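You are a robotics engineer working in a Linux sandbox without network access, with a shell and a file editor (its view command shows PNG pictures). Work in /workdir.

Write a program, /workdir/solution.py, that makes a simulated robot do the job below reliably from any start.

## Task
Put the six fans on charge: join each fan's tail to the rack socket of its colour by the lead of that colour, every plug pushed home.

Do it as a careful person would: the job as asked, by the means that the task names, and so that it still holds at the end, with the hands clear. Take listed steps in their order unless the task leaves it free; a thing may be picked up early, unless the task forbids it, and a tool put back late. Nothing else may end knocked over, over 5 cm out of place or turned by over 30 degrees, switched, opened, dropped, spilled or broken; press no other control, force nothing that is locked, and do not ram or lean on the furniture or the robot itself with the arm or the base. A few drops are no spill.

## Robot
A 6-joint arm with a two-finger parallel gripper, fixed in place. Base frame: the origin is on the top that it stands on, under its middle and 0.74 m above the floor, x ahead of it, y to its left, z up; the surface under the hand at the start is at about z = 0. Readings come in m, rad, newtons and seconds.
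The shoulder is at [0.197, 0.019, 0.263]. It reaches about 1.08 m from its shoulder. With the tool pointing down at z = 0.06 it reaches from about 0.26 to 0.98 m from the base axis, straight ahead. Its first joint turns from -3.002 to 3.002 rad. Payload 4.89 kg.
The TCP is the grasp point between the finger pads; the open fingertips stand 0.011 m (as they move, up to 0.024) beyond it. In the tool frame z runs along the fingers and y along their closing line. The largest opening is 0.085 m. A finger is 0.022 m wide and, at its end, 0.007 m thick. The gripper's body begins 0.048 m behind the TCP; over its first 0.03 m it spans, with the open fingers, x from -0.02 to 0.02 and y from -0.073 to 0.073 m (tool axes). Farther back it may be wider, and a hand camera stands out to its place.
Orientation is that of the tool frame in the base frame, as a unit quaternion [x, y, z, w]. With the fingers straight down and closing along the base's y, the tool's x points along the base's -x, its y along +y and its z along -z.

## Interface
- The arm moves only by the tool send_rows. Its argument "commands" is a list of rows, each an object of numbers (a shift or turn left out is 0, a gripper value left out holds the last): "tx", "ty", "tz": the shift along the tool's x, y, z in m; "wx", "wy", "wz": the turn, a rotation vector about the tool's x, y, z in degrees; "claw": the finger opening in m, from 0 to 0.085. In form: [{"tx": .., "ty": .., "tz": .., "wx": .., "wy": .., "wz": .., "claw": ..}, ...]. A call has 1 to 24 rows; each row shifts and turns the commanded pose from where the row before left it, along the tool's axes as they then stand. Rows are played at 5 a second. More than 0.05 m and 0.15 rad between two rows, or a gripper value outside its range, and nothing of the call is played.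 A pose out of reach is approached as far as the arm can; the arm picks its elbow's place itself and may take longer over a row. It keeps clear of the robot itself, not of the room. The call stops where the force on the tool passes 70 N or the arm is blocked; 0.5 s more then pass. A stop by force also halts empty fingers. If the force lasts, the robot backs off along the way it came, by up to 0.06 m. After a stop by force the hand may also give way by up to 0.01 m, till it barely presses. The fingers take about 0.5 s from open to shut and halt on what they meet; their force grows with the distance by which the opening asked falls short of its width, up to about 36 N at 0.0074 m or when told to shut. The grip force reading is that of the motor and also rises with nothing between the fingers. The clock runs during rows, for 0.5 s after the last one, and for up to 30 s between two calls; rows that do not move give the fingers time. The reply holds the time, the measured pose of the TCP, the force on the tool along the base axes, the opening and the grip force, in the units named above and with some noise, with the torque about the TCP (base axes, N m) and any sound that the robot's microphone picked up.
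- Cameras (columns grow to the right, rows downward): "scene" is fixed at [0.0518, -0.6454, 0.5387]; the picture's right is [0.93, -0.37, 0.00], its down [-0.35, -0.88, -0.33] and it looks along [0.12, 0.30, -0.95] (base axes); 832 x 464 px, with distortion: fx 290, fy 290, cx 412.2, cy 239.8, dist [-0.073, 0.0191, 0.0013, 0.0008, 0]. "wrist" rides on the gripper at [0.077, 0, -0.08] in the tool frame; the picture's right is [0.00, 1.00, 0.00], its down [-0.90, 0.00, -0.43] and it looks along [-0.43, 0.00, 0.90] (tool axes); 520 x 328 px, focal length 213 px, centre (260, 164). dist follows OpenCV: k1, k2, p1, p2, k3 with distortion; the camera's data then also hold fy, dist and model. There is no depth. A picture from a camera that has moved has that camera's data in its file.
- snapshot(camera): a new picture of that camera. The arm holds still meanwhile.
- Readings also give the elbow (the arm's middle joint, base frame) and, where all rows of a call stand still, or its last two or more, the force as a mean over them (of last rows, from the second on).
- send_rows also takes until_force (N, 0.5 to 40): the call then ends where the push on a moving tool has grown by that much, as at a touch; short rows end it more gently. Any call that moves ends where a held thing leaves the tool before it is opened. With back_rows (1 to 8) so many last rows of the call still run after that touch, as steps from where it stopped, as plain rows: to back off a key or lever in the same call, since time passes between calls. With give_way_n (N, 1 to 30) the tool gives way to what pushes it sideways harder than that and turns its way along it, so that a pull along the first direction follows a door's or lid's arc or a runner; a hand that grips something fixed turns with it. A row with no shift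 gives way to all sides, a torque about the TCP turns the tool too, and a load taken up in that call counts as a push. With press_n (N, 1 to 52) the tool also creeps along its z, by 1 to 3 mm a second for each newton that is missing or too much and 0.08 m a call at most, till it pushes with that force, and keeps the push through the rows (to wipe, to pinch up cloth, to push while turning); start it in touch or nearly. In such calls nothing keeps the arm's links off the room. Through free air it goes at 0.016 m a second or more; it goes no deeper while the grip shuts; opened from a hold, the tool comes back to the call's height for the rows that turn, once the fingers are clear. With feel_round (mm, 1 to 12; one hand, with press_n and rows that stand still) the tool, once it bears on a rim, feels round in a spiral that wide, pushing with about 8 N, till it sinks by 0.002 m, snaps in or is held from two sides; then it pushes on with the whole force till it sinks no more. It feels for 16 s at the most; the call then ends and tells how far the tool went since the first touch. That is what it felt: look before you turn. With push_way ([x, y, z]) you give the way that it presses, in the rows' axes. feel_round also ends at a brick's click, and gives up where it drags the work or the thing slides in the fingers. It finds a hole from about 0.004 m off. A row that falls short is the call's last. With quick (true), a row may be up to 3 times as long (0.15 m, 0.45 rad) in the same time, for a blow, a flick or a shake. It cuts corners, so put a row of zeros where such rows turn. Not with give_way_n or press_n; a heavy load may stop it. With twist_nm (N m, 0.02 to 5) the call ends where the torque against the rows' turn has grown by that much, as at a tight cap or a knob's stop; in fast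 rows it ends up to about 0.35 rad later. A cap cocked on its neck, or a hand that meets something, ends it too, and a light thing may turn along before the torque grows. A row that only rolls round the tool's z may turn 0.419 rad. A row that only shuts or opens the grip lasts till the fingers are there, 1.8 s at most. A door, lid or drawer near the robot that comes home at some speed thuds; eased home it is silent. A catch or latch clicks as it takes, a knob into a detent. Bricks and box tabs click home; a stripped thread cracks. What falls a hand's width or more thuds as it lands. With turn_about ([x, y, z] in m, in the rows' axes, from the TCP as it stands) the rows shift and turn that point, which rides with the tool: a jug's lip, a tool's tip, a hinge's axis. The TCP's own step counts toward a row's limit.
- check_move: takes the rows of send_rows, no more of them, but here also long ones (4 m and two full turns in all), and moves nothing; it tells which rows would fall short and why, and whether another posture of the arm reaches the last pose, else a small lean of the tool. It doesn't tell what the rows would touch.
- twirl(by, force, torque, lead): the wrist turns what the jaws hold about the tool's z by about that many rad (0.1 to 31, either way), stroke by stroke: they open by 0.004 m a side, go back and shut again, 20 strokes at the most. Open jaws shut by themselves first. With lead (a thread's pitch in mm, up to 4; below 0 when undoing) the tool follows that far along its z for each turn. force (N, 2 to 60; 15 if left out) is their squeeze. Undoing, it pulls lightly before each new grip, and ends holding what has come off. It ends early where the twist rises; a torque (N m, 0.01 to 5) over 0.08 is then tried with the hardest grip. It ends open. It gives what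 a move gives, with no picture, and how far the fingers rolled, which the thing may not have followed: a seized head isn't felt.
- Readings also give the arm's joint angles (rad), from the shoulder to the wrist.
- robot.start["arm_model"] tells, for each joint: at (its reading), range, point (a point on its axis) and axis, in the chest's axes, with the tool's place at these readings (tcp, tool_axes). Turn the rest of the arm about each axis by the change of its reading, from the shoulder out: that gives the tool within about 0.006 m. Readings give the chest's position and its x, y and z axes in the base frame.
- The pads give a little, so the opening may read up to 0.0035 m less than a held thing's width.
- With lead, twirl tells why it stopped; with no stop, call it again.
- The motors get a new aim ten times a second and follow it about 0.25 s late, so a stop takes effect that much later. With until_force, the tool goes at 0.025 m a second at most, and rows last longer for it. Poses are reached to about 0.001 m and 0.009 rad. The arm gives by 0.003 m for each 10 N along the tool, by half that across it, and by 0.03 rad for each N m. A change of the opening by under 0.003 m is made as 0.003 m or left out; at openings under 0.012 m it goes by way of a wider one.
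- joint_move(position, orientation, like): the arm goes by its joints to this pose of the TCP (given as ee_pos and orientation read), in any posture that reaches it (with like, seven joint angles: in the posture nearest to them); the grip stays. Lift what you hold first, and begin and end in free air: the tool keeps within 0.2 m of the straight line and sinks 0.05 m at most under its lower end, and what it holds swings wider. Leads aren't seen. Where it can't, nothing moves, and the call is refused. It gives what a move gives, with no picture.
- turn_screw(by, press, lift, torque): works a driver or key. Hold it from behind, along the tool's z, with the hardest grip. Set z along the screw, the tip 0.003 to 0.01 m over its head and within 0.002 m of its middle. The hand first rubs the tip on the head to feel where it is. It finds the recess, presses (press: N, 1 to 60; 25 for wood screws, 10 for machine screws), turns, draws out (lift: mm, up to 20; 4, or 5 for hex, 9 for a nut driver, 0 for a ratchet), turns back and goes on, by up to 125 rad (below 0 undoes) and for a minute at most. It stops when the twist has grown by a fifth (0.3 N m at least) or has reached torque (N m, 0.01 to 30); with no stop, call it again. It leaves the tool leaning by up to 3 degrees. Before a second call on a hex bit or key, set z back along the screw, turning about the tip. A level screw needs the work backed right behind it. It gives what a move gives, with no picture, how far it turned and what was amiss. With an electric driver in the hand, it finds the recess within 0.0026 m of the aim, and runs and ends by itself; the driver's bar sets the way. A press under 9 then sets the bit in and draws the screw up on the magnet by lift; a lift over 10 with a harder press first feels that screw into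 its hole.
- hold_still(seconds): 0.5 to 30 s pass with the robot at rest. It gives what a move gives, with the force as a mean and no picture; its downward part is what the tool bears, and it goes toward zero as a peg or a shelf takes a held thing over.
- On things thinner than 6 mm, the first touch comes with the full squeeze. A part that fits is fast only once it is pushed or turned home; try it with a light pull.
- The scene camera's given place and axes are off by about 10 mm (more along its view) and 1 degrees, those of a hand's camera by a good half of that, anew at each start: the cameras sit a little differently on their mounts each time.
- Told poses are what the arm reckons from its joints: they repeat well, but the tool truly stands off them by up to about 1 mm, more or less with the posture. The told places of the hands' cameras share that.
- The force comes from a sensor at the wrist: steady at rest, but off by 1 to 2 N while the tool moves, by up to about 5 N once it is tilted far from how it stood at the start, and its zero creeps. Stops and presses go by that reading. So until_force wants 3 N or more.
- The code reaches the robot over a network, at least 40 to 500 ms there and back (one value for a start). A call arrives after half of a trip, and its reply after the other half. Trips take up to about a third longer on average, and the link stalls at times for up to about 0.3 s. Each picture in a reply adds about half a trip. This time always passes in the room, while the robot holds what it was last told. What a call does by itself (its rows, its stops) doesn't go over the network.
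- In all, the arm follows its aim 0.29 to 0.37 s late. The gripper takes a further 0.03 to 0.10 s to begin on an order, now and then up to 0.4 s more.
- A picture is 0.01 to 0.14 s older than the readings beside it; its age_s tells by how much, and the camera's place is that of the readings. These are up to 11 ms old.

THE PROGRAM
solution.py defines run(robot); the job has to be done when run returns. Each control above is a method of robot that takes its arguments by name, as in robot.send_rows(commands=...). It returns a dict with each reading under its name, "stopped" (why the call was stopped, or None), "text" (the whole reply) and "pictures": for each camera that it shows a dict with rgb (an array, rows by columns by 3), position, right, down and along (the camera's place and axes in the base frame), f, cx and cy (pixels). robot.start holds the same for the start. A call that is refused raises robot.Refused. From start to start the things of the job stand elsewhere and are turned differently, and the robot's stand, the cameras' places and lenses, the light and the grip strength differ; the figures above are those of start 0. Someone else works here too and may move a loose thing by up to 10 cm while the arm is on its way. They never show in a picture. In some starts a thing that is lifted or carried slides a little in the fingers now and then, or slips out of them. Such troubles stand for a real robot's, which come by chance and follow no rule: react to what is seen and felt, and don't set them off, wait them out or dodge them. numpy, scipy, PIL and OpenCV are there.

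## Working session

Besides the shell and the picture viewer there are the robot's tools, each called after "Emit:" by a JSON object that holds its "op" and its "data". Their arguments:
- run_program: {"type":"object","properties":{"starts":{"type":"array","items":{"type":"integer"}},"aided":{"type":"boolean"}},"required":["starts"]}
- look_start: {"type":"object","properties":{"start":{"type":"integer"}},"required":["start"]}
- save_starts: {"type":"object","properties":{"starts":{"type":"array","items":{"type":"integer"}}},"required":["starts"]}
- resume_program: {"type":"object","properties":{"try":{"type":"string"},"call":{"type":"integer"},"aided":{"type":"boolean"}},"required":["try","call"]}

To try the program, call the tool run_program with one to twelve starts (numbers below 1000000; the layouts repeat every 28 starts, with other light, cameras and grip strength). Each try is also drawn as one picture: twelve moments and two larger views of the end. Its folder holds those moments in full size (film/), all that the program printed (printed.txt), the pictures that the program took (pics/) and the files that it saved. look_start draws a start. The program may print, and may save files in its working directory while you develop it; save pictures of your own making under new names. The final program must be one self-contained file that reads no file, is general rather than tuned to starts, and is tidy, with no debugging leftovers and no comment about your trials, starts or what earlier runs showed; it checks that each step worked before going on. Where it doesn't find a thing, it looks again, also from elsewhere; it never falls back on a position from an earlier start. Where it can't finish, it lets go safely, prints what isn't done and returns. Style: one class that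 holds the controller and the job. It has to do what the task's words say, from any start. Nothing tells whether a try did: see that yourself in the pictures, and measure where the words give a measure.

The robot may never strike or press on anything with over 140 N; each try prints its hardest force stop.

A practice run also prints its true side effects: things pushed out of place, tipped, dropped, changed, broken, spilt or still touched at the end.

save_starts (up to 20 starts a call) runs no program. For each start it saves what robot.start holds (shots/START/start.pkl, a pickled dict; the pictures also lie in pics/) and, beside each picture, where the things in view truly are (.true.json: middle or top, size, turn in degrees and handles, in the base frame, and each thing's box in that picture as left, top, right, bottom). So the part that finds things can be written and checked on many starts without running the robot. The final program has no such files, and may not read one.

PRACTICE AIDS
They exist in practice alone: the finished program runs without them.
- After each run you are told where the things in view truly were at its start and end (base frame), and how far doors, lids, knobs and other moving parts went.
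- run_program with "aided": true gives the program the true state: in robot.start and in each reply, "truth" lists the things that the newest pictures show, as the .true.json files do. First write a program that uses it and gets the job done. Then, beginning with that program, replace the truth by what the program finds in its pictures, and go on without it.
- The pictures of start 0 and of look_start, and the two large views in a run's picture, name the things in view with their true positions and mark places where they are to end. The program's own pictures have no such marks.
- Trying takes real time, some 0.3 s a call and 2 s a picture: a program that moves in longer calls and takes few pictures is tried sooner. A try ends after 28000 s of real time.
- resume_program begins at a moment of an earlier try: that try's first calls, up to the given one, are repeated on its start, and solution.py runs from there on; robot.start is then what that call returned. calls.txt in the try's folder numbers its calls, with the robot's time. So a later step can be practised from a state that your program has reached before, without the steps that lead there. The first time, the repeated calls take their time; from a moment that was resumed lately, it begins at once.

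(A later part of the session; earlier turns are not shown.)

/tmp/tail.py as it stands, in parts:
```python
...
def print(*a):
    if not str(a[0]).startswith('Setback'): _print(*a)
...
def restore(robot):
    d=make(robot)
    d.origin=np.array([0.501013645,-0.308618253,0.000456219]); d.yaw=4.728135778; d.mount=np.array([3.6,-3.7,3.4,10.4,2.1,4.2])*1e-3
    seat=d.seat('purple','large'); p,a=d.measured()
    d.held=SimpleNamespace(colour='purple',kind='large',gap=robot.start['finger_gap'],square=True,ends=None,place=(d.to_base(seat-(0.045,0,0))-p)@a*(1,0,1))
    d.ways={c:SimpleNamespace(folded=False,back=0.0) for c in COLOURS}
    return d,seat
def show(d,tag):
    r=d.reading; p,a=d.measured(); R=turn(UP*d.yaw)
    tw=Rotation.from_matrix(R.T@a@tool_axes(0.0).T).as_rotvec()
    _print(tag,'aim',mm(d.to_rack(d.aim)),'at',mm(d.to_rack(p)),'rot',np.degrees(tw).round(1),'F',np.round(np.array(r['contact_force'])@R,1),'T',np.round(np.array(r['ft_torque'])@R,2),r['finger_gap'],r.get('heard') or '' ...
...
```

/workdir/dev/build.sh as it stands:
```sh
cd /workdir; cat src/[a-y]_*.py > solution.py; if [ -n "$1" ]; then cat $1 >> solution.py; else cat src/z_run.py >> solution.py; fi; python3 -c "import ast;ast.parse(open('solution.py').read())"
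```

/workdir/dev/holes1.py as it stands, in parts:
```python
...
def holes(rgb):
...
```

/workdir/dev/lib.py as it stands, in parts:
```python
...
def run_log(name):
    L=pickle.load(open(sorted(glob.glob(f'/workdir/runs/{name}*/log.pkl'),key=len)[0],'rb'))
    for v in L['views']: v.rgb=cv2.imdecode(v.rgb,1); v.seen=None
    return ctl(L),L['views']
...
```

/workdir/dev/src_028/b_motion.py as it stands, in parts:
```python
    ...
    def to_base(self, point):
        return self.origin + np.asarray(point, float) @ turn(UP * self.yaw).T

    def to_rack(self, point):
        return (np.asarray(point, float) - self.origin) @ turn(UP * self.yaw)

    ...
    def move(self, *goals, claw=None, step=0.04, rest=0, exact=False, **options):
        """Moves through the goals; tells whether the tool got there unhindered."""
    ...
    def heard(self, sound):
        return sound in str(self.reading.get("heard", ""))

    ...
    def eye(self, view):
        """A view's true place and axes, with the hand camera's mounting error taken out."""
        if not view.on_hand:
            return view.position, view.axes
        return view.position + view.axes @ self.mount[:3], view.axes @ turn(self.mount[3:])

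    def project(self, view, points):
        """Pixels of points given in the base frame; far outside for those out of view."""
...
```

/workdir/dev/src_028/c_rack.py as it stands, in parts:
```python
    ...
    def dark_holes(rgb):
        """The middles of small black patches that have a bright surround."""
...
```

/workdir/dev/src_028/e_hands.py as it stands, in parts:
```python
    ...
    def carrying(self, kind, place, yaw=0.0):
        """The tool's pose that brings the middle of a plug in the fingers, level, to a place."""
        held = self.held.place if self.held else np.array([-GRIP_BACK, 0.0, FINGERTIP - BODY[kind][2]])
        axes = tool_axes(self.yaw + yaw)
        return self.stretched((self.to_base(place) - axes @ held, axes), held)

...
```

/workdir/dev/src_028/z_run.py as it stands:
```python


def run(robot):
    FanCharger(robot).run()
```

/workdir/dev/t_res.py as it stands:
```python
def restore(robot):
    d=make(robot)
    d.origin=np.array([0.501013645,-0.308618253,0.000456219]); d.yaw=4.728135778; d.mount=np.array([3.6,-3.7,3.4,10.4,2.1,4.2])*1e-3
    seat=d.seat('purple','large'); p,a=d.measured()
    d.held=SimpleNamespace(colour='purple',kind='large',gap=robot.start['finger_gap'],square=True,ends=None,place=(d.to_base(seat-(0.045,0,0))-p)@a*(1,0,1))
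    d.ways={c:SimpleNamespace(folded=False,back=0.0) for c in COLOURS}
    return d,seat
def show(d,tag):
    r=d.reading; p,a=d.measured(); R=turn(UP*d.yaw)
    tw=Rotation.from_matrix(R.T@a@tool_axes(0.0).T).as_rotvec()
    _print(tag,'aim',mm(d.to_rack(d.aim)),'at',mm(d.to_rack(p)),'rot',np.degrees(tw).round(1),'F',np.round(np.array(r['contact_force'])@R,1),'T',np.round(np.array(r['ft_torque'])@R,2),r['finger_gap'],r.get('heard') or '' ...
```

Emit:
{"op": "resume_program", "data": {"try": "030_start2001", "call": 299}}

```text
start 2001: the program ran to its end; ended at 505 s after 34 calls; force stops 0; side effects: none; picture: runs/032_start2001/film.png
truly, at the start (base frame, m): white lead middle [0.7, -0.11, 0.003]; small white plug middle [0.719, -0.187, 0.004], turned 175.0 degrees; large white plug middle [0.667, -0.181, 0.005], turned 174.0 degrees; pink lead middle [0.82, -0.183, 0.002]; small pink plug middle [0.832, -0.261, 0.004], turned 170.0 degrees; large pink plug middle [0.78, -0.251, 0.005], turned 170.0 degrees; green lead middle [0.508, -0.155, 0.002]; small green plug middle [0.511, -0.234, 0.004], turned 163.0 degrees; large green plug middle [0.46, -0.218, 0.005], turned 163.0 degrees; blue lead middle [0.653, -0.188, 0.002]; small blue plug middle [0.682, -0.262, 0.004], turned -178.0 degrees; large blue plug middle [0.629, -0.264, 0.005], turned -178.0 degrees; yellow lead middle [0.306, -0.091, 0.003]; small yellow plug middle [0.338, -0.164, 0.005], turned -176.0 degrees; large yellow plug middle [0.284, -0.167, 0.005], turned -175.0 degrees; purple lead middle [0.332, -0.147, 0.002]
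truly, at the end (base frame, m): white lead middle [0.805, -0.219, 0.028]; small white plug middle [0.829, -0.29, 0.06], turned -179.0 degrees; large white plug middle [0.776, -0.29, 0.026], turned -178.0 degrees; pink lead middle [0.695, -0.221, 0.027]; small pink plug middle [0.718, -0.292, 0.06], turned -179.0 degrees; large pink plug middle [0.665, -0.292, 0.027], turned -179.0 degrees; green lead middle [0.585, -0.223, 0.029]; small green plug middle [0.609, -0.294, 0.06], turned -179.0 degrees; large green plug middle [0.556, -0.295, 0.026], turned -179.0 degrees; blue lead middle [0.475, -0.226, 0.027]; small blue plug middle [0.499, -0.297, 0.06], turned -179.0 degrees; large blue plug middle [0.445, -0.297, 0.027], turned -179.0 degrees; yellow lead middle [0.442, -0.031, 0.004]; small yellow plug middle [0.44, -0.114, 0.006], turned 162.0 degrees; large yellow plug middle [0.402, -0.089, 0.005], turned 171.0 degrees; purple lead middle [0.225, -0.202, 0.007]
, 46.2] at [-25.3, -274.7, 43.7] rot [ 0.   0.6 -0. ] F [-16.2  -0.7  18.6] T [ 0.05 -0.17  0.01] 0.0181  
6 aim [-23.2, -275.0, 46.2] at [-24.4, -274.8, 43.2] rot [ 0.1  0.7 -0. ] F [ -4.8   1.8 -13.1] T [-0.07  0.34  0.04] 0.0181  
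7 aim [-22.2, -275.0, 46.2] at [-23.9, -274.8, 42.8] rot [ 0.   0.8 -0. ] F [ -3.3   2.2 -15.9] T [0.09 0.49 0.06] 0.0181  
8 aim [-21.2, -275.0, 46.2] at [-23.7, -274.6, 42.6] rot [ 0.   1.  -0.1] F [-10.7  -1.1  -6. ] T [-0.01  0.28 -0.02] 0.0181  
9 aim [-20.2, -275.0, 46.2] at [-23.6, -274.7, 42.7] rot [0.  1.  0.1] F [-13.1   0.7  -5. ] T [-0.04  0.31  0.02] 0.0181  
10 aim [-19.2, -275.0, 46.2] at [-23.3, -274.7, 42.8] rot [0.  1.1 0.1] F [-16.6   0.4  -2.8] T [-0.06  0.33  0.01] 0.0181  
11 aim [-18.2, -275.0, 46.2] at [-23.2, -274.7, 42.8] rot [0.  1.1 0.1] F [-17.    0.3  -3.6] T [-0.05  0.34  0.01] 0.0181  
12 aim [-17.2, -275.0, 46.2] at [-23.0, -274.6, 43.2] rot [0.  1.5 0.1] F [-20.5  -0.4  -3.3] T [-0.08  0.31  0.01] 0.0181  
13 aim [-16.2, -275.0, 46.2] at [-22.6, -274.6, 43.3] rot [ 0.   1.5 -0.1] F [-22.8   1.4  -3.2] T [-0.08  0.34  0.03] 0.0181  
14 aim [-15.2, -275.0, 46.2] at [-22.5, -274.5, 43.3] rot [0.  1.6 0.1] F [-25.5  -1.   -2.1] T [-0.1   0.42  0.01] 0.0181  
15 aim [-14.2, -275.0, 46.2] at [-22.2, -274.7, 43.3] rot [-0.1  1.7  0.1] F [-26.9   0.   -1.3] T [0.09 0.47 0.  ] 0.0181  
16 aim [-13.2, -275.0, 46.2] at [-22.0, -274.8, 43.3] rot [-0.1  1.7  0.1] F [-27.9   1.   -0.8] T [-0.21  0.5  -0.01] 0.0181  
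17 aim [-12.2, -275.0, 46.2] at [-21.7, -274.8, 43.4] rot [0.  1.9 0.1] F [-31.1   0.6  -0.8] T [-0.13  0.53  0.01] 0.0181  
18 aim [-11.2, -275.0, 46.2] at [-19.8, -275.1, 43.1] rot [0.  1.9 0.1] F [-28.8   0.2  -1.5] T [-0.18  0.56  0.03] 0.0181  
19 aim [-10.2, -275.0, 46.2] at [-19.6, -275.1, 43.2] rot [-0.1  2.   0.1] F [-29.9  -1.7  -0.1] T [0.08 0.62 0.04] 0.0181  
20 aim [-9.2, -275.0, 46.2] at [-19.3, -275.0, 43.2] rot [-0.1  2.1 -0.1] F [-32.6  -3.    0.9] T [ 0.04  0.53 -0.01] 0.0181  
21 aim [-8.2, -275.0, 46.2] at [-17.9, -275.2, 43.3] rot [-0.1  2.  -0.1] F [-30.7  -1.5   0.8] T [0.16 0.53 0.02] 0.0181  
22 aim [-7.2, -275.0, 46.2] at [-17.5, -275.1, 43.4] rot [-0.1  2.1 -0.1] F [-31.6  -3.4  -0.3] T [ 0.18  0.55 -0.08] 0.0181  
23 aim [-6.2, -275.0, 46.2] at [-17.0, -275.1, 43.8] rot [-0.1  2.3  0.1] F [-34.2  -2.1   1.3] T [ 0.23  0.6  -0.07] 0.0181  
back aim [-12.2, -275.0, 46.2] at [-17.0, -275.1, 43.8] rot [-0.1  2.   0.1] F [-18.   -2.9   0.8] T [-0.03  0.75  0.03] 0.0181
```

```bash
cd /workdir && head -14 runs/032_start2001/printed.txt | cut -c1-170; ls runs/032_start2001/pics; python3 - <<'E'
import cv2,numpy as np,glob
d='runs/030_start2001/pics/'
fs=[d+f'{n}_wrist.png' for n in (331,341,383,393)]+sorted(glob.glob('runs/032_start2001/pics/*_wrist.png'))[-2:]
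ims=[]
for i,f in enumerate(fs):
    im=cv2.imread(f); im=im[178:328,180:340] if i<5 else im[0:150,120:280]
    im=cv2.resize(np.clip(im*1.4,0,255).astype(np.uint8),None,fx=3.2,fy=3.2,interpolation=cv2.INTER_CUBIC); cv2.putText(im,f[-13:-10],(3,14),0,0.5,(0,255,255),1); ims.append(im)
cv2.imwrite('dev/a.png',np.vstack([np.hstack(ims[:3]),np.hstack(ims[3:])]))
E
```

```text
[-4.7, 0.0, 20.2] 37.1
start aim [-64.2, -275.1, 46.2] at [-64.2, -275.1, 46.2] rot [ 0.   0.  -0.1] F [-0.8  0.7 -0.7] T [-0.11 -0.1   0.01] 0.0181  
-5 aim [-34.3, -274.9, 46.1] at [-34.7, -274.7, 45.7] rot [ 0.   0.  -0.1] F [-0.2  0.2  0. ] T [-0.06 -0.01 -0.01] 0.0181  
-1 aim [-30.2, -274.8, 46.1] at [-30.2, -274.5, 45.6] rot [ 0.   0.  -0.1] F [-0.3 -0.6 -0.1] T [ 0.07 -0.04 -0.01] 0.0181  
0 aim [-29.2, -275.1, 46.4] at [-29.2, -275.3, 46.6] rot [ 0.   0.  -0.1] F [-0.7  0.1 -0.4] T [-0.03 -0.09 -0.01] 0.0181  
1 aim [-28.2, -275.0, 46.2] at [-28.5, -274.9, 46.0] rot [ 0.   0.2 -0.1] F [-3.4 -0.1  5.1] T [-0.02 -0.14  0.  ] 0.0181  
2 aim [-27.2, -275.0, 46.2] at [-27.8, -274.6, 46.4] rot [ 0.   0.3 -0.1] F [-4.4 -0.9 -3.3] T [ 0.01  0.14 -0.03] 0.0181  
3 aim [-26.2, -275.0, 46.2] at [-26.2, -274.8, 44.0] rot [ 0.   0.5 -0.1] F [-7.6  0.3 12.2] T [-0.02 -0.24 -0.01] 0.0181  
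4 aim [-25.2, -275.0, 46.2] at [-26.0, -274.8, 44.8] rot [-0.1  0.4 -0.1] F [-8.3 -2.5  5. ] T [ 0.01 -0.15 -0.07] 0.0181  
5 aim [-24.2, -275.0, 46.2] at [-25.3, -274.7, 43.7] rot [ 0.   0.6 -0. ] F [-16.2  -0.7  18.6] T [ 0.05 -0.17  0.01] 0.0181  
6 aim [-23.2, -275.0, 46.2] at [-24.4, -274.8, 43.2] rot [ 0.1  0.7 -0. ] F [ -4.8   1.8 -13.1] T [-0.07  0.34  0.04] 0.0181  
7 aim [-22.2, -275.0, 46.2] at [-23.9, -274.8, 42.8] rot [ 0.   0.8 -0. ] F [ -3.3   2.2 -15.9] T [0.09 0.49 0.06] 0.0181  
8 aim [-21.2, -275.0, 46.2] at [-23.7, -274.6, 42.6] rot [ 0.   1.  -0.1] F [-10.7  -1.1  -6. ] T [-0.01  0.28 -0.02] 0.0181  
9 aim [-20.2, -275.0, 46.2] at [-23.6, -274.7, 42.7] rot [0.  1.  0.1] F [-13.1   0.7  -5. ] T [-0.04  0.31  0.02] 0.0181  
343_wrist.json
343_wrist.png
371_wrist.json
371_wrist.png
379_wrist.json
379_wrist.png
```

View /workdir/dev/a.png

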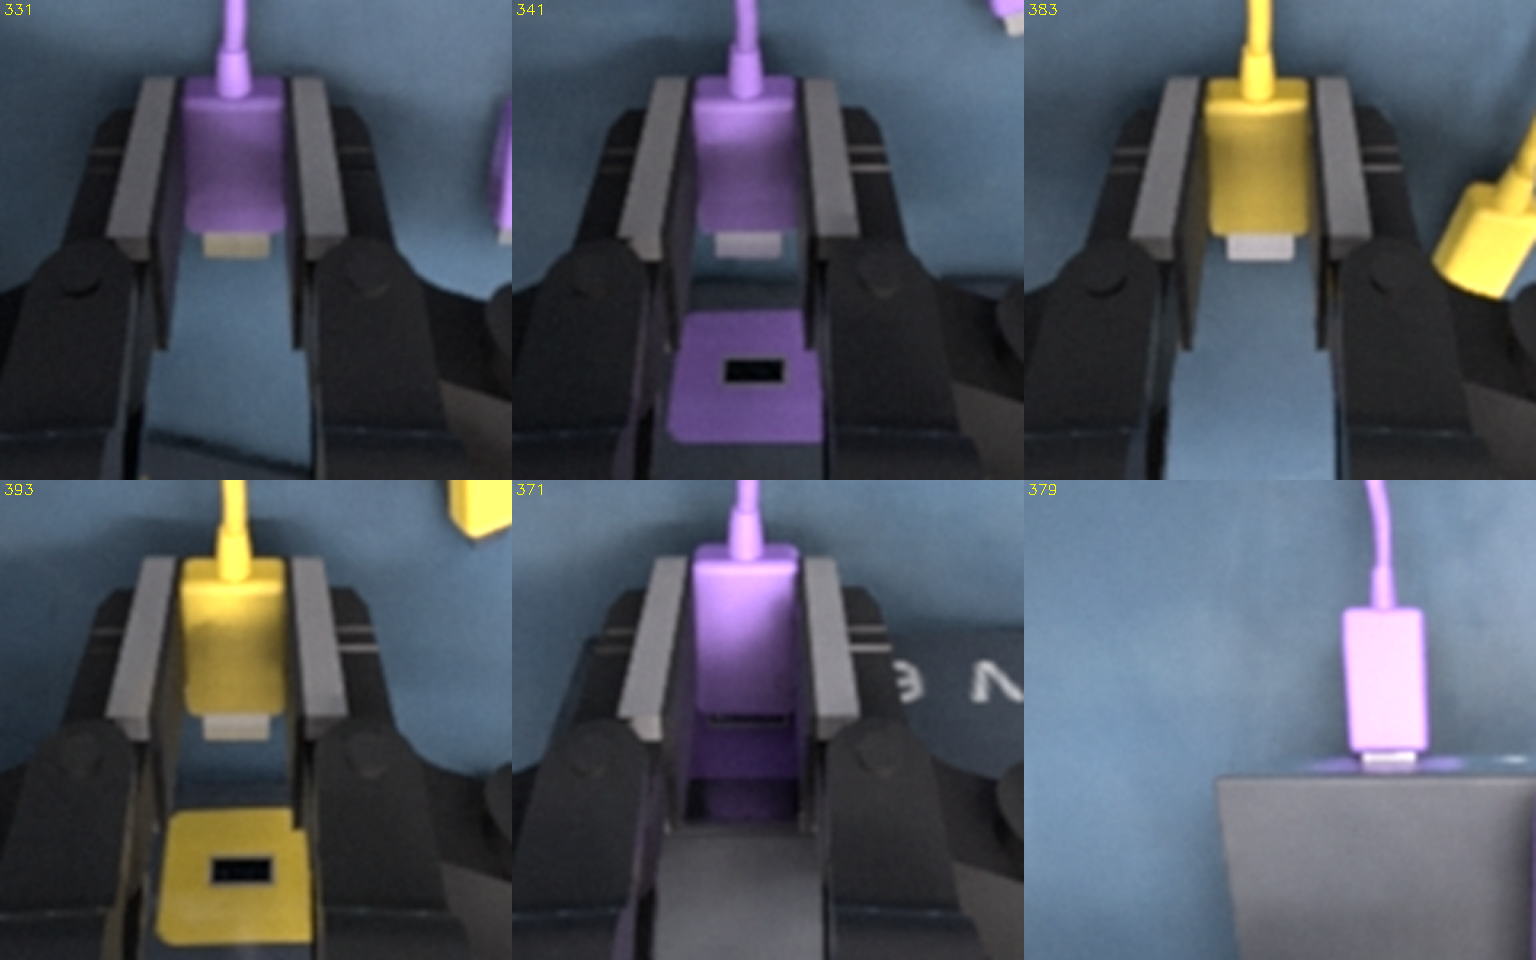

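```bash
cd /workdir && cat > /tmp/x.py <<'E'
def run(robot):
    d,seat=restore(robot)
    at=lambda depth,up=0.0,left=0.0:d.carrying('large',seat+(depth-0.010,left,up))
    for up in (0.0012,-0.0012,0.0024):
        d.move(at(-0.005,up),step=0.015,rest=1,exact=True)
        d.move(at(0.005,up),step=0.0016,rest=2,exact=True); show(d,f'{up} 5')
        d.move(at(0.010,up),step=0.0016,rest=2,exact=True); show(d,f'{up} 10')
        d.move(at(0.015,up),step=0.0016,rest=2,exact=True); show(d,f'{up} 15')
        if d.heard('snap'): return
        for w in (0.003,-0.003):
            d.move(at(0.015,up+w),step=0.0016,rest=2,exact=True); show(d,f'  wiggle {w}')
            if d.heard('snap'): return
        d.move(at(-0.005,up),step=0.003,rest=1,exact=True); show(d,'back')
E
cat dev/t_dev.py dev/t_res.py /tmp/x.py > /tmp/tail.py; bash dev/build.sh /tmp/tail.py
```

```text
(no output)
```

Emit:
{"op": "resume_program", "data": {"try": "030_start2001", "call": 299}}

```text
start 2001: the program ran to its end; ended at 466 s after 5 calls; force stops 0; side effects: purple lead rack is still touched; picture: runs/033_start2001/film.png
truly, at the start (base frame, m): white lead middle [0.7, -0.11, 0.003]; small white plug middle [0.719, -0.187, 0.004], turned 175.0 degrees; large white plug middle [0.667, -0.181, 0.005], turned 174.0 degrees; pink lead middle [0.82, -0.183, 0.002]; small pink plug middle [0.832, -0.261, 0.004], turned 170.0 degrees; large pink plug middle [0.78, -0.251, 0.005], turned 170.0 degrees; green lead middle [0.508, -0.155, 0.002]; small green plug middle [0.511, -0.234, 0.004], turned 163.0 degrees; large green plug middle [0.46, -0.218, 0.005], turned 163.0 degrees; blue lead middle [0.653, -0.188, 0.002]; small blue plug middle [0.682, -0.262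, 0.004], turned -178.0 degrees; large blue plug middle [0.629, -0.264, 0.005], turned -178.0 degrees; yellow lead middle [0.306, -0.091, 0.003]; small yellow plug middle [0.338, -0.164, 0.005], turned -176.0 degrees; large yellow plug middle [0.284, -0.167, 0.005], turned -175.0 degrees; purple lead middle [0.332, -0.147, 0.002]
truly, at the end (base frame, m): white lead middle [0.806, -0.218, 0.028]; small white plug middle [0.829, -0.29, 0.06], turned -179.0 degrees; large white plug middle [0.776, -0.29, 0.027], turned -178.0 degrees; pink lead middle [0.695, -0.221, 0.027]; small pink plug middle [0.719, -0.292, 0.06], turned -179.0 degrees; large pink plug middle [0.666, -0.292, 0.027], turned -179.0 degrees; green lead middle [0.585, -0.222, 0.029]; small green plug middle [0.609, -0.294, 0.06], turned -179.0 degrees; large green plug middle [0.556, -0.294, 0.026], turned -179.0 degrees; blue lead middle [0.475, -0.224, 0.028]; small blue plug middle [0.499, -0.295, 0.06], turned -179.0 degrees; large blue plug middle [0.446, -0.295, 0.027], turned -179.0 degrees; yellow lead middle [0.442, -0.031, 0.004]; small yellow plug middle [0.44, -0.114, 0.006], turned 162.0 degrees; large yellow plug middle [0.402, -0.089, 0.005], turned 171.0 degrees; purple lead middle [0.225, -0.202, 0.008]
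0.0012 5 aim [-24.4, -275.0, 47.4] at [-25.8, -274.6, 46.6] rot [-0.1  0.4 -0.1] F [-10.8  -1.   10.5] T [-0.02 -0.25 -0.04] 0.0181  
0.0012 10 aim [-19.4, -275.0, 47.4] at [-22.7, -274.6, 44.8] rot [-0.1  0.9 -0.1] F [ -3.7   0.4 -19.1] T [0.01 0.53 0.01] 0.0181  
0.0012 15 aim [-14.4, -275.0, 47.4] at [-20.4, -274.7, 43.9] rot [-0.1  1.4  0.1] F [-18.1   1.3  -3.8] T [-0.06  0.36  0.01] 0.0181  
  wiggle 0.003 aim [-14.4, -275.0, 50.4] at [-18.9, -274.5, 44.9] rot [ 0.   1.5 -0.1] F [-15.6  -0.9  -6.2] T [ 0.07  0.3  -0.02] 0.0181 snap
```

```bash
cd /workdir/dev && cat > hole.py <<'E'
from lib import *
import os
out={'large':[],'small':[]}; miss={'large':0,'small':0}
for f in sorted(glob.glob('/workdir/runs/02[789]_*/log.pkl')):
    r=f.split('/')[-2]; d,V=run_log(r); row=[]
    for v in V:
        if v.held is None or v.held.ends is None: continue
        key=v.held.colour,v.held.kind; h=d.holes[key]
        sp=d.dark_holes(v.rgb); px=d.project(v,d.to_base(h))
        ap=np.linalg.norm(sp-px,axis=1)
        if not len(ap) or ap.min()>8: miss[key[1]]+=1; row.append(f'{key[0][0]}{key[1][0]}:miss@{px[1]:.0f}'); continue
        pos,ax=d.eye(v); ray=ax@np.r_[(sp[ap.argmin()]-v.centre)/v.focal,1]
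        e=(d.to_rack(pos+ray*(d.to_base(h)[2]-pos[2])/ray[2])-h)[:2]*1e3
        out[key[1]].append(e)
        if abs(e[0])>1.0 or abs(e[1])>0.6: row.append(f'{key[0][0]}{key[1][0]}:{e.round(1)}')
    print(r,' '.join(row))
for k,e in out.items():
    e=np.array(e); print(k,len(e),miss[k],'median',np.median(e,0).round(2),'pct',np.percentile(e,[1,5,95,99],axis=0).round(2).T)
E
python3 hole.py
```

```text
027_start266 ps:[1.5 0.4]
027_start295 ws:[1.3 0.2]
027_start324 ws:[-1.7  0.3]
027_start353 
027_start382 
027_start411 
027_start440 
027_start469 
027_start498 ws:[ 1.2 -0.2] gl:miss@277
027_start528 
028_start1005 
028_start1015 pl:[ 2.  -0.8] ps:[ 1.1 -0.6] wl:[ 1.4 -0.8] ws:[ 1.4 -0.5]
028_start1020 
028_start1051 bl:miss@281 gl:miss@281 pl:miss@282 yl:miss@283
028_start1090 
028_start1125 
028_start1150 
028_start1187 
028_start1227 ps:[ 2.  -0.3] yl:[ 1.9 -0.3] ys:[ 1.5 -0.3]
028_start1243 
029_start1300 
029_start1301 yl:miss@280 wl:[ 0.8 -0.6] gl:miss@274 gl:miss@276 gs:[ 1.3 -0.7]
029_start1302 pl:miss@282
029_start1305 
029_start1311 
029_start1314 
029_start1316 
029_start1323 
large 163 9 median [ 0.14 -0.03] pct [[-0.51 -0.29  0.65  1.57]
 [-0.67 -0.36  0.31  0.49]]
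small 168 0 median [0.1  0.02] pct [[-0.75 -0.36  0.9   1.49]
 [-0.54 -0.28  0.3   0.43]]
```

```bash
cd /workdir/dev && cat > mover.py <<'E'
from lib import *
n=0;names=set()
for f in sorted(glob.glob('/workdir/runs/02[3-9]_*/log.pkl')):
    L=pickle.load(open(f,'rb')); V=L['views']; n+=1
    last={}; handled=set()
    for v in V:
        if v.held is not None: handled.add(v.held.colour)
        for x in v.truth or []:
            names.add(x['name']); c=np.array(x['centre']); 
            if x['name'] in last and np.linalg.norm(c-last[x['name']])>0.02 and not any(h in x['name'] for h in handled) and 'lead' in x['name']:
                print(f.split('/')[-2],v.n,round(v.time),x['name'],np.round((c-last[x['name']])*1e3),'handled',handled)
            last[x['name']]=c
print(n,names)
E
python3 mover.py
```

```text
026_start88 7 22 lead packet [   1. -109.    0.] handled set()
026_start88 7 22 lead packet [ 85. 109.   0.] handled set()
026_start88 8 25 lead packet [-86.   0.   0.] handled set()
026_start88 8 25 lead packet [   1. -109.    0.] handled set()
026_start88 8 25 lead packet [ 85. 109.   0.] handled set()
026_start88 9 27 lead packet [-86.   0.   0.] handled set()
026_start88 9 27 lead packet [   1. -109.    0.] handled set()
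026_start88 9 27 lead packet [ 85. 109.   0.] handled set()
026_start88 31 242 lead packet [-86.   0.   0.] handled {'white', 'pink'}
026_start88 32 247 lead packet [86.  0.  0.] handled {'white', 'pink'}
026_start88 33 255 lead packet [-86.   0.   0.] handled {'white', 'pink', 'green'}
026_start88 52 429 lead packet [   1. -109.    0.] handled {'white', 'pink', 'blue', 'green'}
026_start88 52 429 lead packet [  -3. -101.    0.] handled {'white', 'pink', 'blue', 'green'}
026_start88 52 429 lead packet [ 88. 210.   0.] handled {'white', 'pink', 'blue', 'green'}
026_start88 53 437 lead packet [-86.   0.   0.] handled {'white', 'green', 'pink', 'blue', 'yellow'}
026_start88 53 437 lead packet [   1. -109.    0.] handled {'white', 'green', 'pink', 'blue', 'yellow'}
026_start88 53 437 lead packet [  -3. -101.    0.] handled {'white', 'green', 'pink', 'blue', 'yellow'}
026_start88 53 437 lead packet [ 88. 210.   0.] handled {'white', 'green', 'pink', 'blue', 'yellow'}
026_start88 54 460 lead packet [-86.   0.   0.] handled {'white', 'green', 'pink', 'blue', 'yellow'}
026_start88 56 469 lead packet [   1. -109.    0.] handled {'white', 'green', 'pink', 'blue', 'yellow'}
026_start88 56 469 lead packet [ 85. 109.   0.] handled {'white', 'green', 'pink', 'blue', 'yellow'}
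026_start88 57 477 lead packet [-86.   0.   0.] handled {'white', 'purple', 'green', 'pink', 'blue', 'yellow'}
026_start88 57 477 lead packet [   1. -109.    0.] handled {'white', 'purple', 'green', 'pink', 'blue', 'yellow'}
026_start88 57 477 lead packet [ 85. 109.   0.] handled {'white', 'purple', 'green', 'pink', 'blue', 'yellow'}
026_start88 58 491 lead packet [-86.   0.   0.] handled {'white', 'purple', 'green', 'pink', 'blue', 'yellow'}
026_start88 58 491 lead packet [   1. -109.    0.] handled {'white', 'purple', 'green', 'pink', 'blue', 'yellow'}
026_start88 58 491 lead packet [  -3. -101.    0.] handled {'white', 'purple', 'green', 'pink', 'blue', 'yellow'}
026_start88 58 491 lead packet [ 88. 210.   0.] handled {'white', 'purple', 'green', 'pink', 'blue', 'yellow'}
026_start88 59 505 lead packet [-86.   0.   0.] handled {'white', 'purple', 'green', 'pink', 'blue', 'yellow'}
026_start88 59 505 lead packet [   1. -109.    0.] handled {'white', 'purple', 'green', 'pink', 'blue', 'yellow'}
026_start88 59 505 lead packet [ 85. 109.   0.] handled {'white', 'purple', 'green', 'pink', 'blue', 'yellow'}
026_start88 60 513 lead packet [-86.   0.   0.] handled {'white', 'purple', 'green', 'pink', 'blue', 'yellow'}
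026_start88 60 513 lead packet [   1. -109.    0.] handled {'white', 'purple', 'green', 'pink', 'blue', 'yellow'}
026_start88 60 513 lead packet [ 85. 109.   0.] handled {'white', 'purple', 'green', 'pink', 'blue', 'yellow'}
026_start88 61 516 lead packet [-86.   0.   0.] handled {'white', 'purple', 'green', 'pink', 'blue', 'yellow'}
026_start88 61 516 lead packet [   1. -109.    0.] handled {'white', 'purple', 'green', 'pink', 'blue', 'yellow'}
026_start88 61 516 lead packet [ 85. 109.   0.] handled {'white', 'purple', 'green', 'pink', 'blue', 'yellow'}
026_start88 62 531 lead packet [-86.   0.   0.] handled {'white', 'purple', 'green', 'pink', 'blue', 'yellow'}
026_start88 66 564 lead packet [   1. -109.    0.] handled {'white', 'purple', 'green', 'pink', 'blue', 'yellow'}
026_start88 66 564 lead packet [ 85. 109.   0.] handled {'white', 'purple', 'green', 'pink', 'blue', 'yellow'}
026_start88 67 578 lead packet [-86.   0.   0.] handled {'white', 'purple', 'green', 'pink', 'blue', 'yellow'}
026_start88 67 578 lead packet [86.  0.  0.] handled {'white', 'purple', 'green', 'pink', 'blue', 'yellow'}
026_start88 68 585 lead packet [-86.   0.   0.] handled {'white', 'purple', 'green', 'pink', 'blue', 'yellow'}
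026_start88 72 609 lead packet [86.  0.  0.] handled {'white', 'purple', 'green', 'pink', 'blue', 'yellow'}
026_start88 72 609 lead packet [ -85. -109.    0.] handled {'white', 'purple', 'green', 'pink', 'blue', 'yellow'}
026_start88 72 609 lead packet [86.  3.  0.] handled {'white', 'purple', 'green', 'pink', 'blue', 'yellow'}
027_start469 7 21 lead packet [76. 78.  0.] handled set()
027_start469 7 21 lead packet [-137.  -18.    0.] handled set()
027_start469 8 23 lead packet [ 61. -60.   0.] handled set()
027_start469 8 23 lead packet [76. 78.  0.] handled set()
027_start469 9 24 lead packet [-76. -78.   0.] handled set()
027_start469 9 24 lead packet [76. 78.  0.] handled set()
027_start469 33 217 lead packet [-76. -78.   0.] handled {'white', 'pink', 'green'}
027_start469 52 364 lead packet [76. 78.  0.] handled {'white', 'pink', 'blue', 'green'}
027_start469 52 364 lead packet [-137.  -18.    0.] handled {'white', 'pink', 'blue', 'green'}
027_start469 53 372 lead packet [ 61. -60.   0.] handled {'white', 'green', 'pink', 'blue', 'yellow'}
027_start469 53 372 lead packet [76. 78.  0.] handled {'white', 'green', 'pink', 'blue', 'yellow'}
027_start469 53 372 lead packet [-137.  -18.    0.] handled {'white', 'green', 'pink', 'blue', 'yellow'}
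027_start469 56 402 lead packet [ 61. -60.   0.] handled {'white', 'green', 'pink', 'blue', 'yellow'}
027_start469 57 409 lead packet [76. 78.  0.] handled {'white', 'purple', 'green', 'pink', 'blue', 'yellow'}
027_start469 58 421 lead packet [-76. -78.   0.] handled {'white', 'purple', 'green', 'pink', 'blue', 'yellow'}
027_start469 58 421 lead packet [76. 78.  0.] handled {'white', 'purple', 'green', 'pink', 'blue', 'yellow'}
027_start469 58 421 lead packet [-137.  -18.    0.] handled {'white', 'purple', 'green', 'pink', 'blue', 'yellow'}
027_start469 59 433 lead packet [ 61. -60.   0.] handled {'white', 'purple', 'green', 'pink', 'blue', 'yellow'}
027_start469 59 433 lead packet [76. 78.  0.] handled {'white', 'purple', 'green', 'pink', 'blue', 'yellow'}
027_start469 60 440 lead packet [-76. -78.   0.] handled {'white', 'purple', 'green', 'pink', 'blue', 'yellow'}
027_start469 60 440 lead packet [76. 78.  0.] handled {'white', 'purple', 'green', 'pink', 'blue', 'yellow'}
027_start469 60 440 lead packet [-137.  -18.    0.] handled {'white', 'purple', 'green', 'pink', 'blue', 'yellow'}
027_start469 61 443 lead packet [ 61. -60.   0.] handled {'white', 'purple', 'green', 'pink', 'blue', 'yellow'}
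027_start469 61 443 lead packet [76. 78.  0.] handled {'white', 'purple', 'green', 'pink', 'blue', 'yellow'}
027_start469 64 463 lead packet [-76. -78.   0.] handled {'white', 'purple', 'green', 'pink', 'blue', 'yellow'}
027_start469 64 463 lead packet [76. 78.  0.] handled {'white', 'purple', 'green', 'pink', 'blue', 'yellow'}
027_start469 65 471 lead packet [-76. -78.   0.] handled {'white', 'purple', 'green', 'pink', 'blue', 'yellow'}
027_start469 66 486 lead packet [76. 78.  0.] handled {'white', 'purple', 'green', 'pink', 'blue', 'yellow'}
027_start469 67 498 lead packet [-76. -78.   0.] handled {'white', 'purple', 'green', 'pink', 'blue', 'yellow'}
027_start469 72 526 lead packet [-61.  60.   0.] handled {'white', 'purple', 'green', 'pink', 'blue', 'yellow'}
028_start1005 7 19 lead packet [   1. -109.    0.] handled set()
028_start1005 7 19 lead packet [ 85. 109.   0.] handled set()
028_start1005 7 19 lead packet [   1. -106.    0.] handled set()
028_start1005 7 19 lead packet [ -89. -104.    0.] handled set()
028_start1005 8 21 lead packet [  2. 210.   0.] handled set()
028_start1005 8 21 lead packet [   1. -109.    0.] handled set()
028_start1005 8 21 lead packet [ 85. 109.   0.] handled set()
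028_start1005 8 21 lead packet [ -88. -210.    0.] handled set()
028_start1005 8 21 lead packet [ 89. 104.   0.] handled set()
028_start1005 9 23 lead packet [-87. 106.   0.] handled set()
028_start1005 9 23 lead packet [   1. -109.    0.] handled set()
028_start1005 9 23 lead packet [ 85. 109.   0.] handled set()
028_start1005 31 195 lead packet [-86.   0.   0.] handled {'white', 'pink'}
028_start1005 36 235 lead packet [86.  0.  0.] handled {'white', 'pink', 'blue'}
028_start1005 36 235 lead packet [ -85. -109.    0.] handled {'white', 'pink', 'blue'}
028_start1005 37 242 lead packet [ -1. 109.   0.] handled {'white', 'pink', 'green', 'blue'}
028_start1005 44 295 lead packet [   1. -109.    0.] handled {'white', 'pink', 'green', 'blue'}
028_start1005 44 295 lead packet [ 85. 109.   0.] handled {'white', 'pink', 'green', 'blue'}
028_start1005 44 295 lead packet [ -88. -210.    0.] handled {'white', 'pink', 'green', 'blue'}
028_start1005 44 295 lead packet [ 89. 104.   0.] handled {'white', 'pink', 'green', 'blue'}
028_start1005 45 303 lead packet [-87. 106.   0.] handled {'white', 'green', 'pink', 'blue', 'yellow'}
028_start1005 45 303 lead packet [   1. -109.    0.] handled {'white', 'green', 'pink', 'blue', 'yellow'}
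028_start1005 45 303 lead packet [  -3. -101.    0.] handled {'white', 'green', 'pink', 'blue', 'yellow'}
028_start1005 46 322 lead packet [  2. 210.   0.] handled {'white', 'green', 'pink', 'blue', 'yellow'}
028_start1005 48 331 lead packet [   1. -109.    0.] handled {'white', 'green', 'pink', 'blue', 'yellow'}
028_start1005 48 331 lead packet [ 85. 109.   0.] handled {'white', 'green', 'pink', 'blue', 'yellow'}
028_start1005 48 331 lead packet [   1. -106.    0.] handled {'white', 'green', 'pink', 'blue', 'yellow'}
028_start1005 48 331 lead packet [ -89. -104.    0.] handled {'white', 'green', 'pink', 'blue', 'yellow'}
028_start1005 49 337 lead packet [  2. 210.   0.] handled {'white', 'purple', 'green', 'pink', 'blue', 'yellow'}
028_start1005 49 337 lead packet [   1. -109.    0.] handled {'white', 'purple', 'green', 'pink', 'blue', 'yellow'}
028_start1005 49 337 lead packet [ 85. 109.   0.] handled {'white', 'purple', 'green', 'pink', 'blue', 'yellow'}
028_start1005 50 350 lead packet [-86.   0.   0.] handled {'white', 'purple', 'green', 'pink', 'blue', 'yellow'}
028_start1005 50 350 lead packet [   1. -109.    0.] handled {'white', 'purple', 'green', 'pink', 'blue', 'yellow'}
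028_start1005 50 350 lead packet [  -3. -101.    0.] handled {'white', 'purple', 'green', 'pink', 'blue', 'yellow'}
028_start1005 50 350 lead packet [ 88. 210.   0.] handled {'white', 'purple', 'green', 'pink', 'blue', 'yellow'}
028_start1005 50 350 lead packet [   1. -106.    0.] handled {'white', 'purple', 'green', 'pink', 'blue', 'yellow'}
028_start1005 50 350 lead packet [  -5. -104.    0.] handled {'white', 'purple', 'green', 'pink', 'blue', 'yellow'}
028_start1005 51 362 lead packet [-82. 210.   0.] handled {'white', 'purple', 'green', 'pink', 'blue', 'yellow'}
028_start1005 51 362 lead packet [   1. -109.    0.] handled {'white', 'purple', 'green', 'pink', 'blue', 'yellow'}
028_start1005 51 362 lead packet [ 85. 109.   0.] handled {'white', 'purple', 'green', 'pink', 'blue', 'yellow'}
028_start1005 51 362 lead packet [ -88. -210.    0.] handled {'white', 'purple', 'green', 'pink', 'blue', 'yellow'}
028_start1005 51 362 lead packet [ 89. 104.   0.] handled {'white', 'purple', 'green', 'pink', 'blue', 'yellow'}
028_start1005 51 362 lead packet [  -5. -104.    0.] handled {'white', 'purple', 'green', 'pink', 'blue', 'yellow'}
028_start1005 52 369 lead packet [-82. 210.   0.] handled {'white', 'purple', 'green', 'pink', 'blue', 'yellow'}
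028_start1005 52 369 lead packet [   1. -109.    0.] handled {'white', 'purple', 'green', 'pink', 'blue', 'yellow'}
028_start1005 52 369 lead packet [ 85. 109.   0.] handled {'white', 'purple', 'green', 'pink', 'blue', 'yellow'}
028_start1005 52 369 lead packet [ -88. -210.    0.] handled {'white', 'purple', 'green', 'pink', 'blue', 'yellow'}
028_start1005 52 369 lead packet [ 89. 104.   0.] handled {'white', 'purple', 'green', 'pink', 'blue', 'yellow'}
028_start1005 53 371 lead packet [-87. 106.   0.] handled {'white', 'purple', 'green', 'pink', 'blue', 'yellow'}
028_start1005 53 371 lead packet [   1. -109.    0.] handled {'white', 'purple', 'green', 'pink', 'blue', 'yellow'}
028_start1005 53 371 lead packet [ 85. 109.   0.] handled {'white', 'purple', 'green', 'pink', 'blue', 'yellow'}
028_start1005 53 371 lead packet [ -88. -210.    0.] handled {'white', 'purple', 'green', 'pink', 'blue', 'yellow'}
028_start1005 53 371 lead packet [ 89. 104.   0.] handled {'white', 'purple', 'green', 'pink', 'blue', 'yellow'}
028_start1005 54 384 lead packet [-87. 106.   0.] handled {'white', 'purple', 'green', 'pink', 'blue', 'yellow'}
028_start1005 58 411 lead packet [86.  0.  0.] handled {'white', 'purple', 'green', 'pink', 'blue', 'yellow'}
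028_start1005 59 419 lead packet [-86.   0.   0.] handled {'white', 'purple', 'green', 'pink', 'blue', 'yellow'}
028_start1005 60 426 lead packet [86.  0.  0.] handled {'white', 'purple', 'green', 'pink', 'blue', 'yellow'}
028_start1005 61 428 lead packet [-86.   0.   0.] handled {'white', 'purple', 'green', 'pink', 'blue', 'yellow'}
028_start1005 61 428 lead packet [86.  0.  0.] handled {'white', 'purple', 'green', 'pink', 'blue', 'yellow'}
028_start1005 62 440 lead packet [-86.   0.   0.] handled {'white', 'purple', 'green', 'pink', 'blue', 'yellow'}
028_start1005 69 490 lead packet [   1. -109.    0.] handled {'white', 'purple', 'green', 'pink', 'blue', 'yellow'}
028_start1005 69 490 lead packet [ 85. 109.   0.] handled {'white', 'purple', 'green', 'pink', 'blue', 'yellow'}
028_start1005 69 490 lead packet [ -88. -210.    0.] handled {'white', 'purple', 'green', 'pink', 'blue', 'yellow'}
028_start1005 69 490 lead packet [ 89. 104.   0.] handled {'white', 'purple', 'green', 'pink', 'blue', 'yellow'}
028_start1005 70 503 lead packet [-87. 106.   0.] handled {'white', 'purple', 'green', 'pink', 'blue', 'yellow'}
028_start1005 70 503 lead packet [86.  0.  0.] handled {'white', 'purple', 'green', 'pink', 'blue', 'yellow'}
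028_start1005 70 503 lead packet [ -85. -109.    0.] handled {'white', 'purple', 'green', 'pink', 'blue', 'yellow'}
028_start1005 71 509 lead packet [ -1. 109.   0.] handled {'white', 'purple', 'green', 'pink', 'blue', 'yellow'}
028_start1005 71 509 lead packet [   1. -109.    0.] handled {'white', 'purple', 'green', 'pink', 'blue', 'yellow'}
028_start1005 71 509 lead packet [ 85. 109.   0.] handled {'white', 'purple', 'green', 'pink', 'blue', 'yellow'}
028_start1005 72 512 lead packet [-86.   0.   0.] handled {'white', 'purple', 'green', 'pink', 'blue', 'yellow'}
028_start1005 72 512 lead packet [   1. -109.    0.] handled {'white', 'purple', 'green', 'pink', 'blue', 'yellow'}
028_start1005 72 512 lead packet [ 85. 109.   0.] handled {'white', 'purple', 'green', 'pink', 'blue', 'yellow'}
028_start1005 75 531 lead packet [-86.   0.   0.] handled {'white', 'purple', 'green', 'pink', 'blue', 'yellow'}
028_start1005 75 531 lead packet [   1. -109.    0.] handled {'white', 'purple', 'green', 'pink', 'blue', 'yellow'}
028_start1005 75 531 lead packet [ 85. 109.   0.] handled {'white', 'purple', 'green', 'pink', 'blue', 'yellow'}
028_start1005 75 531 lead packet [   1. -106.    0.] handled {'white', 'purple', 'green', 'pink', 'blue', 'yellow'}
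028_start1005 75 531 lead packet [ -89. -104.    0.] handled {'white', 'purple', 'green', 'pink', 'blue', 'yellow'}
028_start1005 75 531 lead packet [84.  0.  0.] handled {'white', 'purple', 'green', 'pink', 'blue', 'yellow'}
028_start1090 57 482 blue lead [-82.  20.   0.] handled {'white', 'purple', 'green', 'pink', 'yellow'}
028_start1090 61 514 blue lead [-16.  32.  -2.] handled {'white', 'purple', 'green', 'pink', 'yellow'}
028_start1243 50 379 lead packet [76. 78.  0.] handled {'white', 'purple', 'green', 'pink', 'blue', 'yellow'}
028_start1243 51 391 lead packet [-76. -78.   0.] handled {'white', 'purple', 'green', 'pink', 'blue', 'yellow'}
029_start1314 63 549 blue lead [-82.  18.   0.] handled {'white', 'purple', 'green', 'pink', 'yellow'}
029_start1314 67 584 blue lead [-10.  32.  -2.] handled {'white', 'purple', 'green', 'pink', 'yellow'}
45 {'pink lead', 'white lead', 'large green plug', 'large yellow plug', 'lead packet', 'small green plug', 'small yellow plug', 'small blue plug', 'small purple plug', 'large purple plug', 'charging rack', 'boxed fan', 'green lead', 'purple lead', 'blue lead', 'small pink plug', 'large white plug', 'small white plug', 'yellow lead', 'large pink plug', 'large blue plug'}
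```

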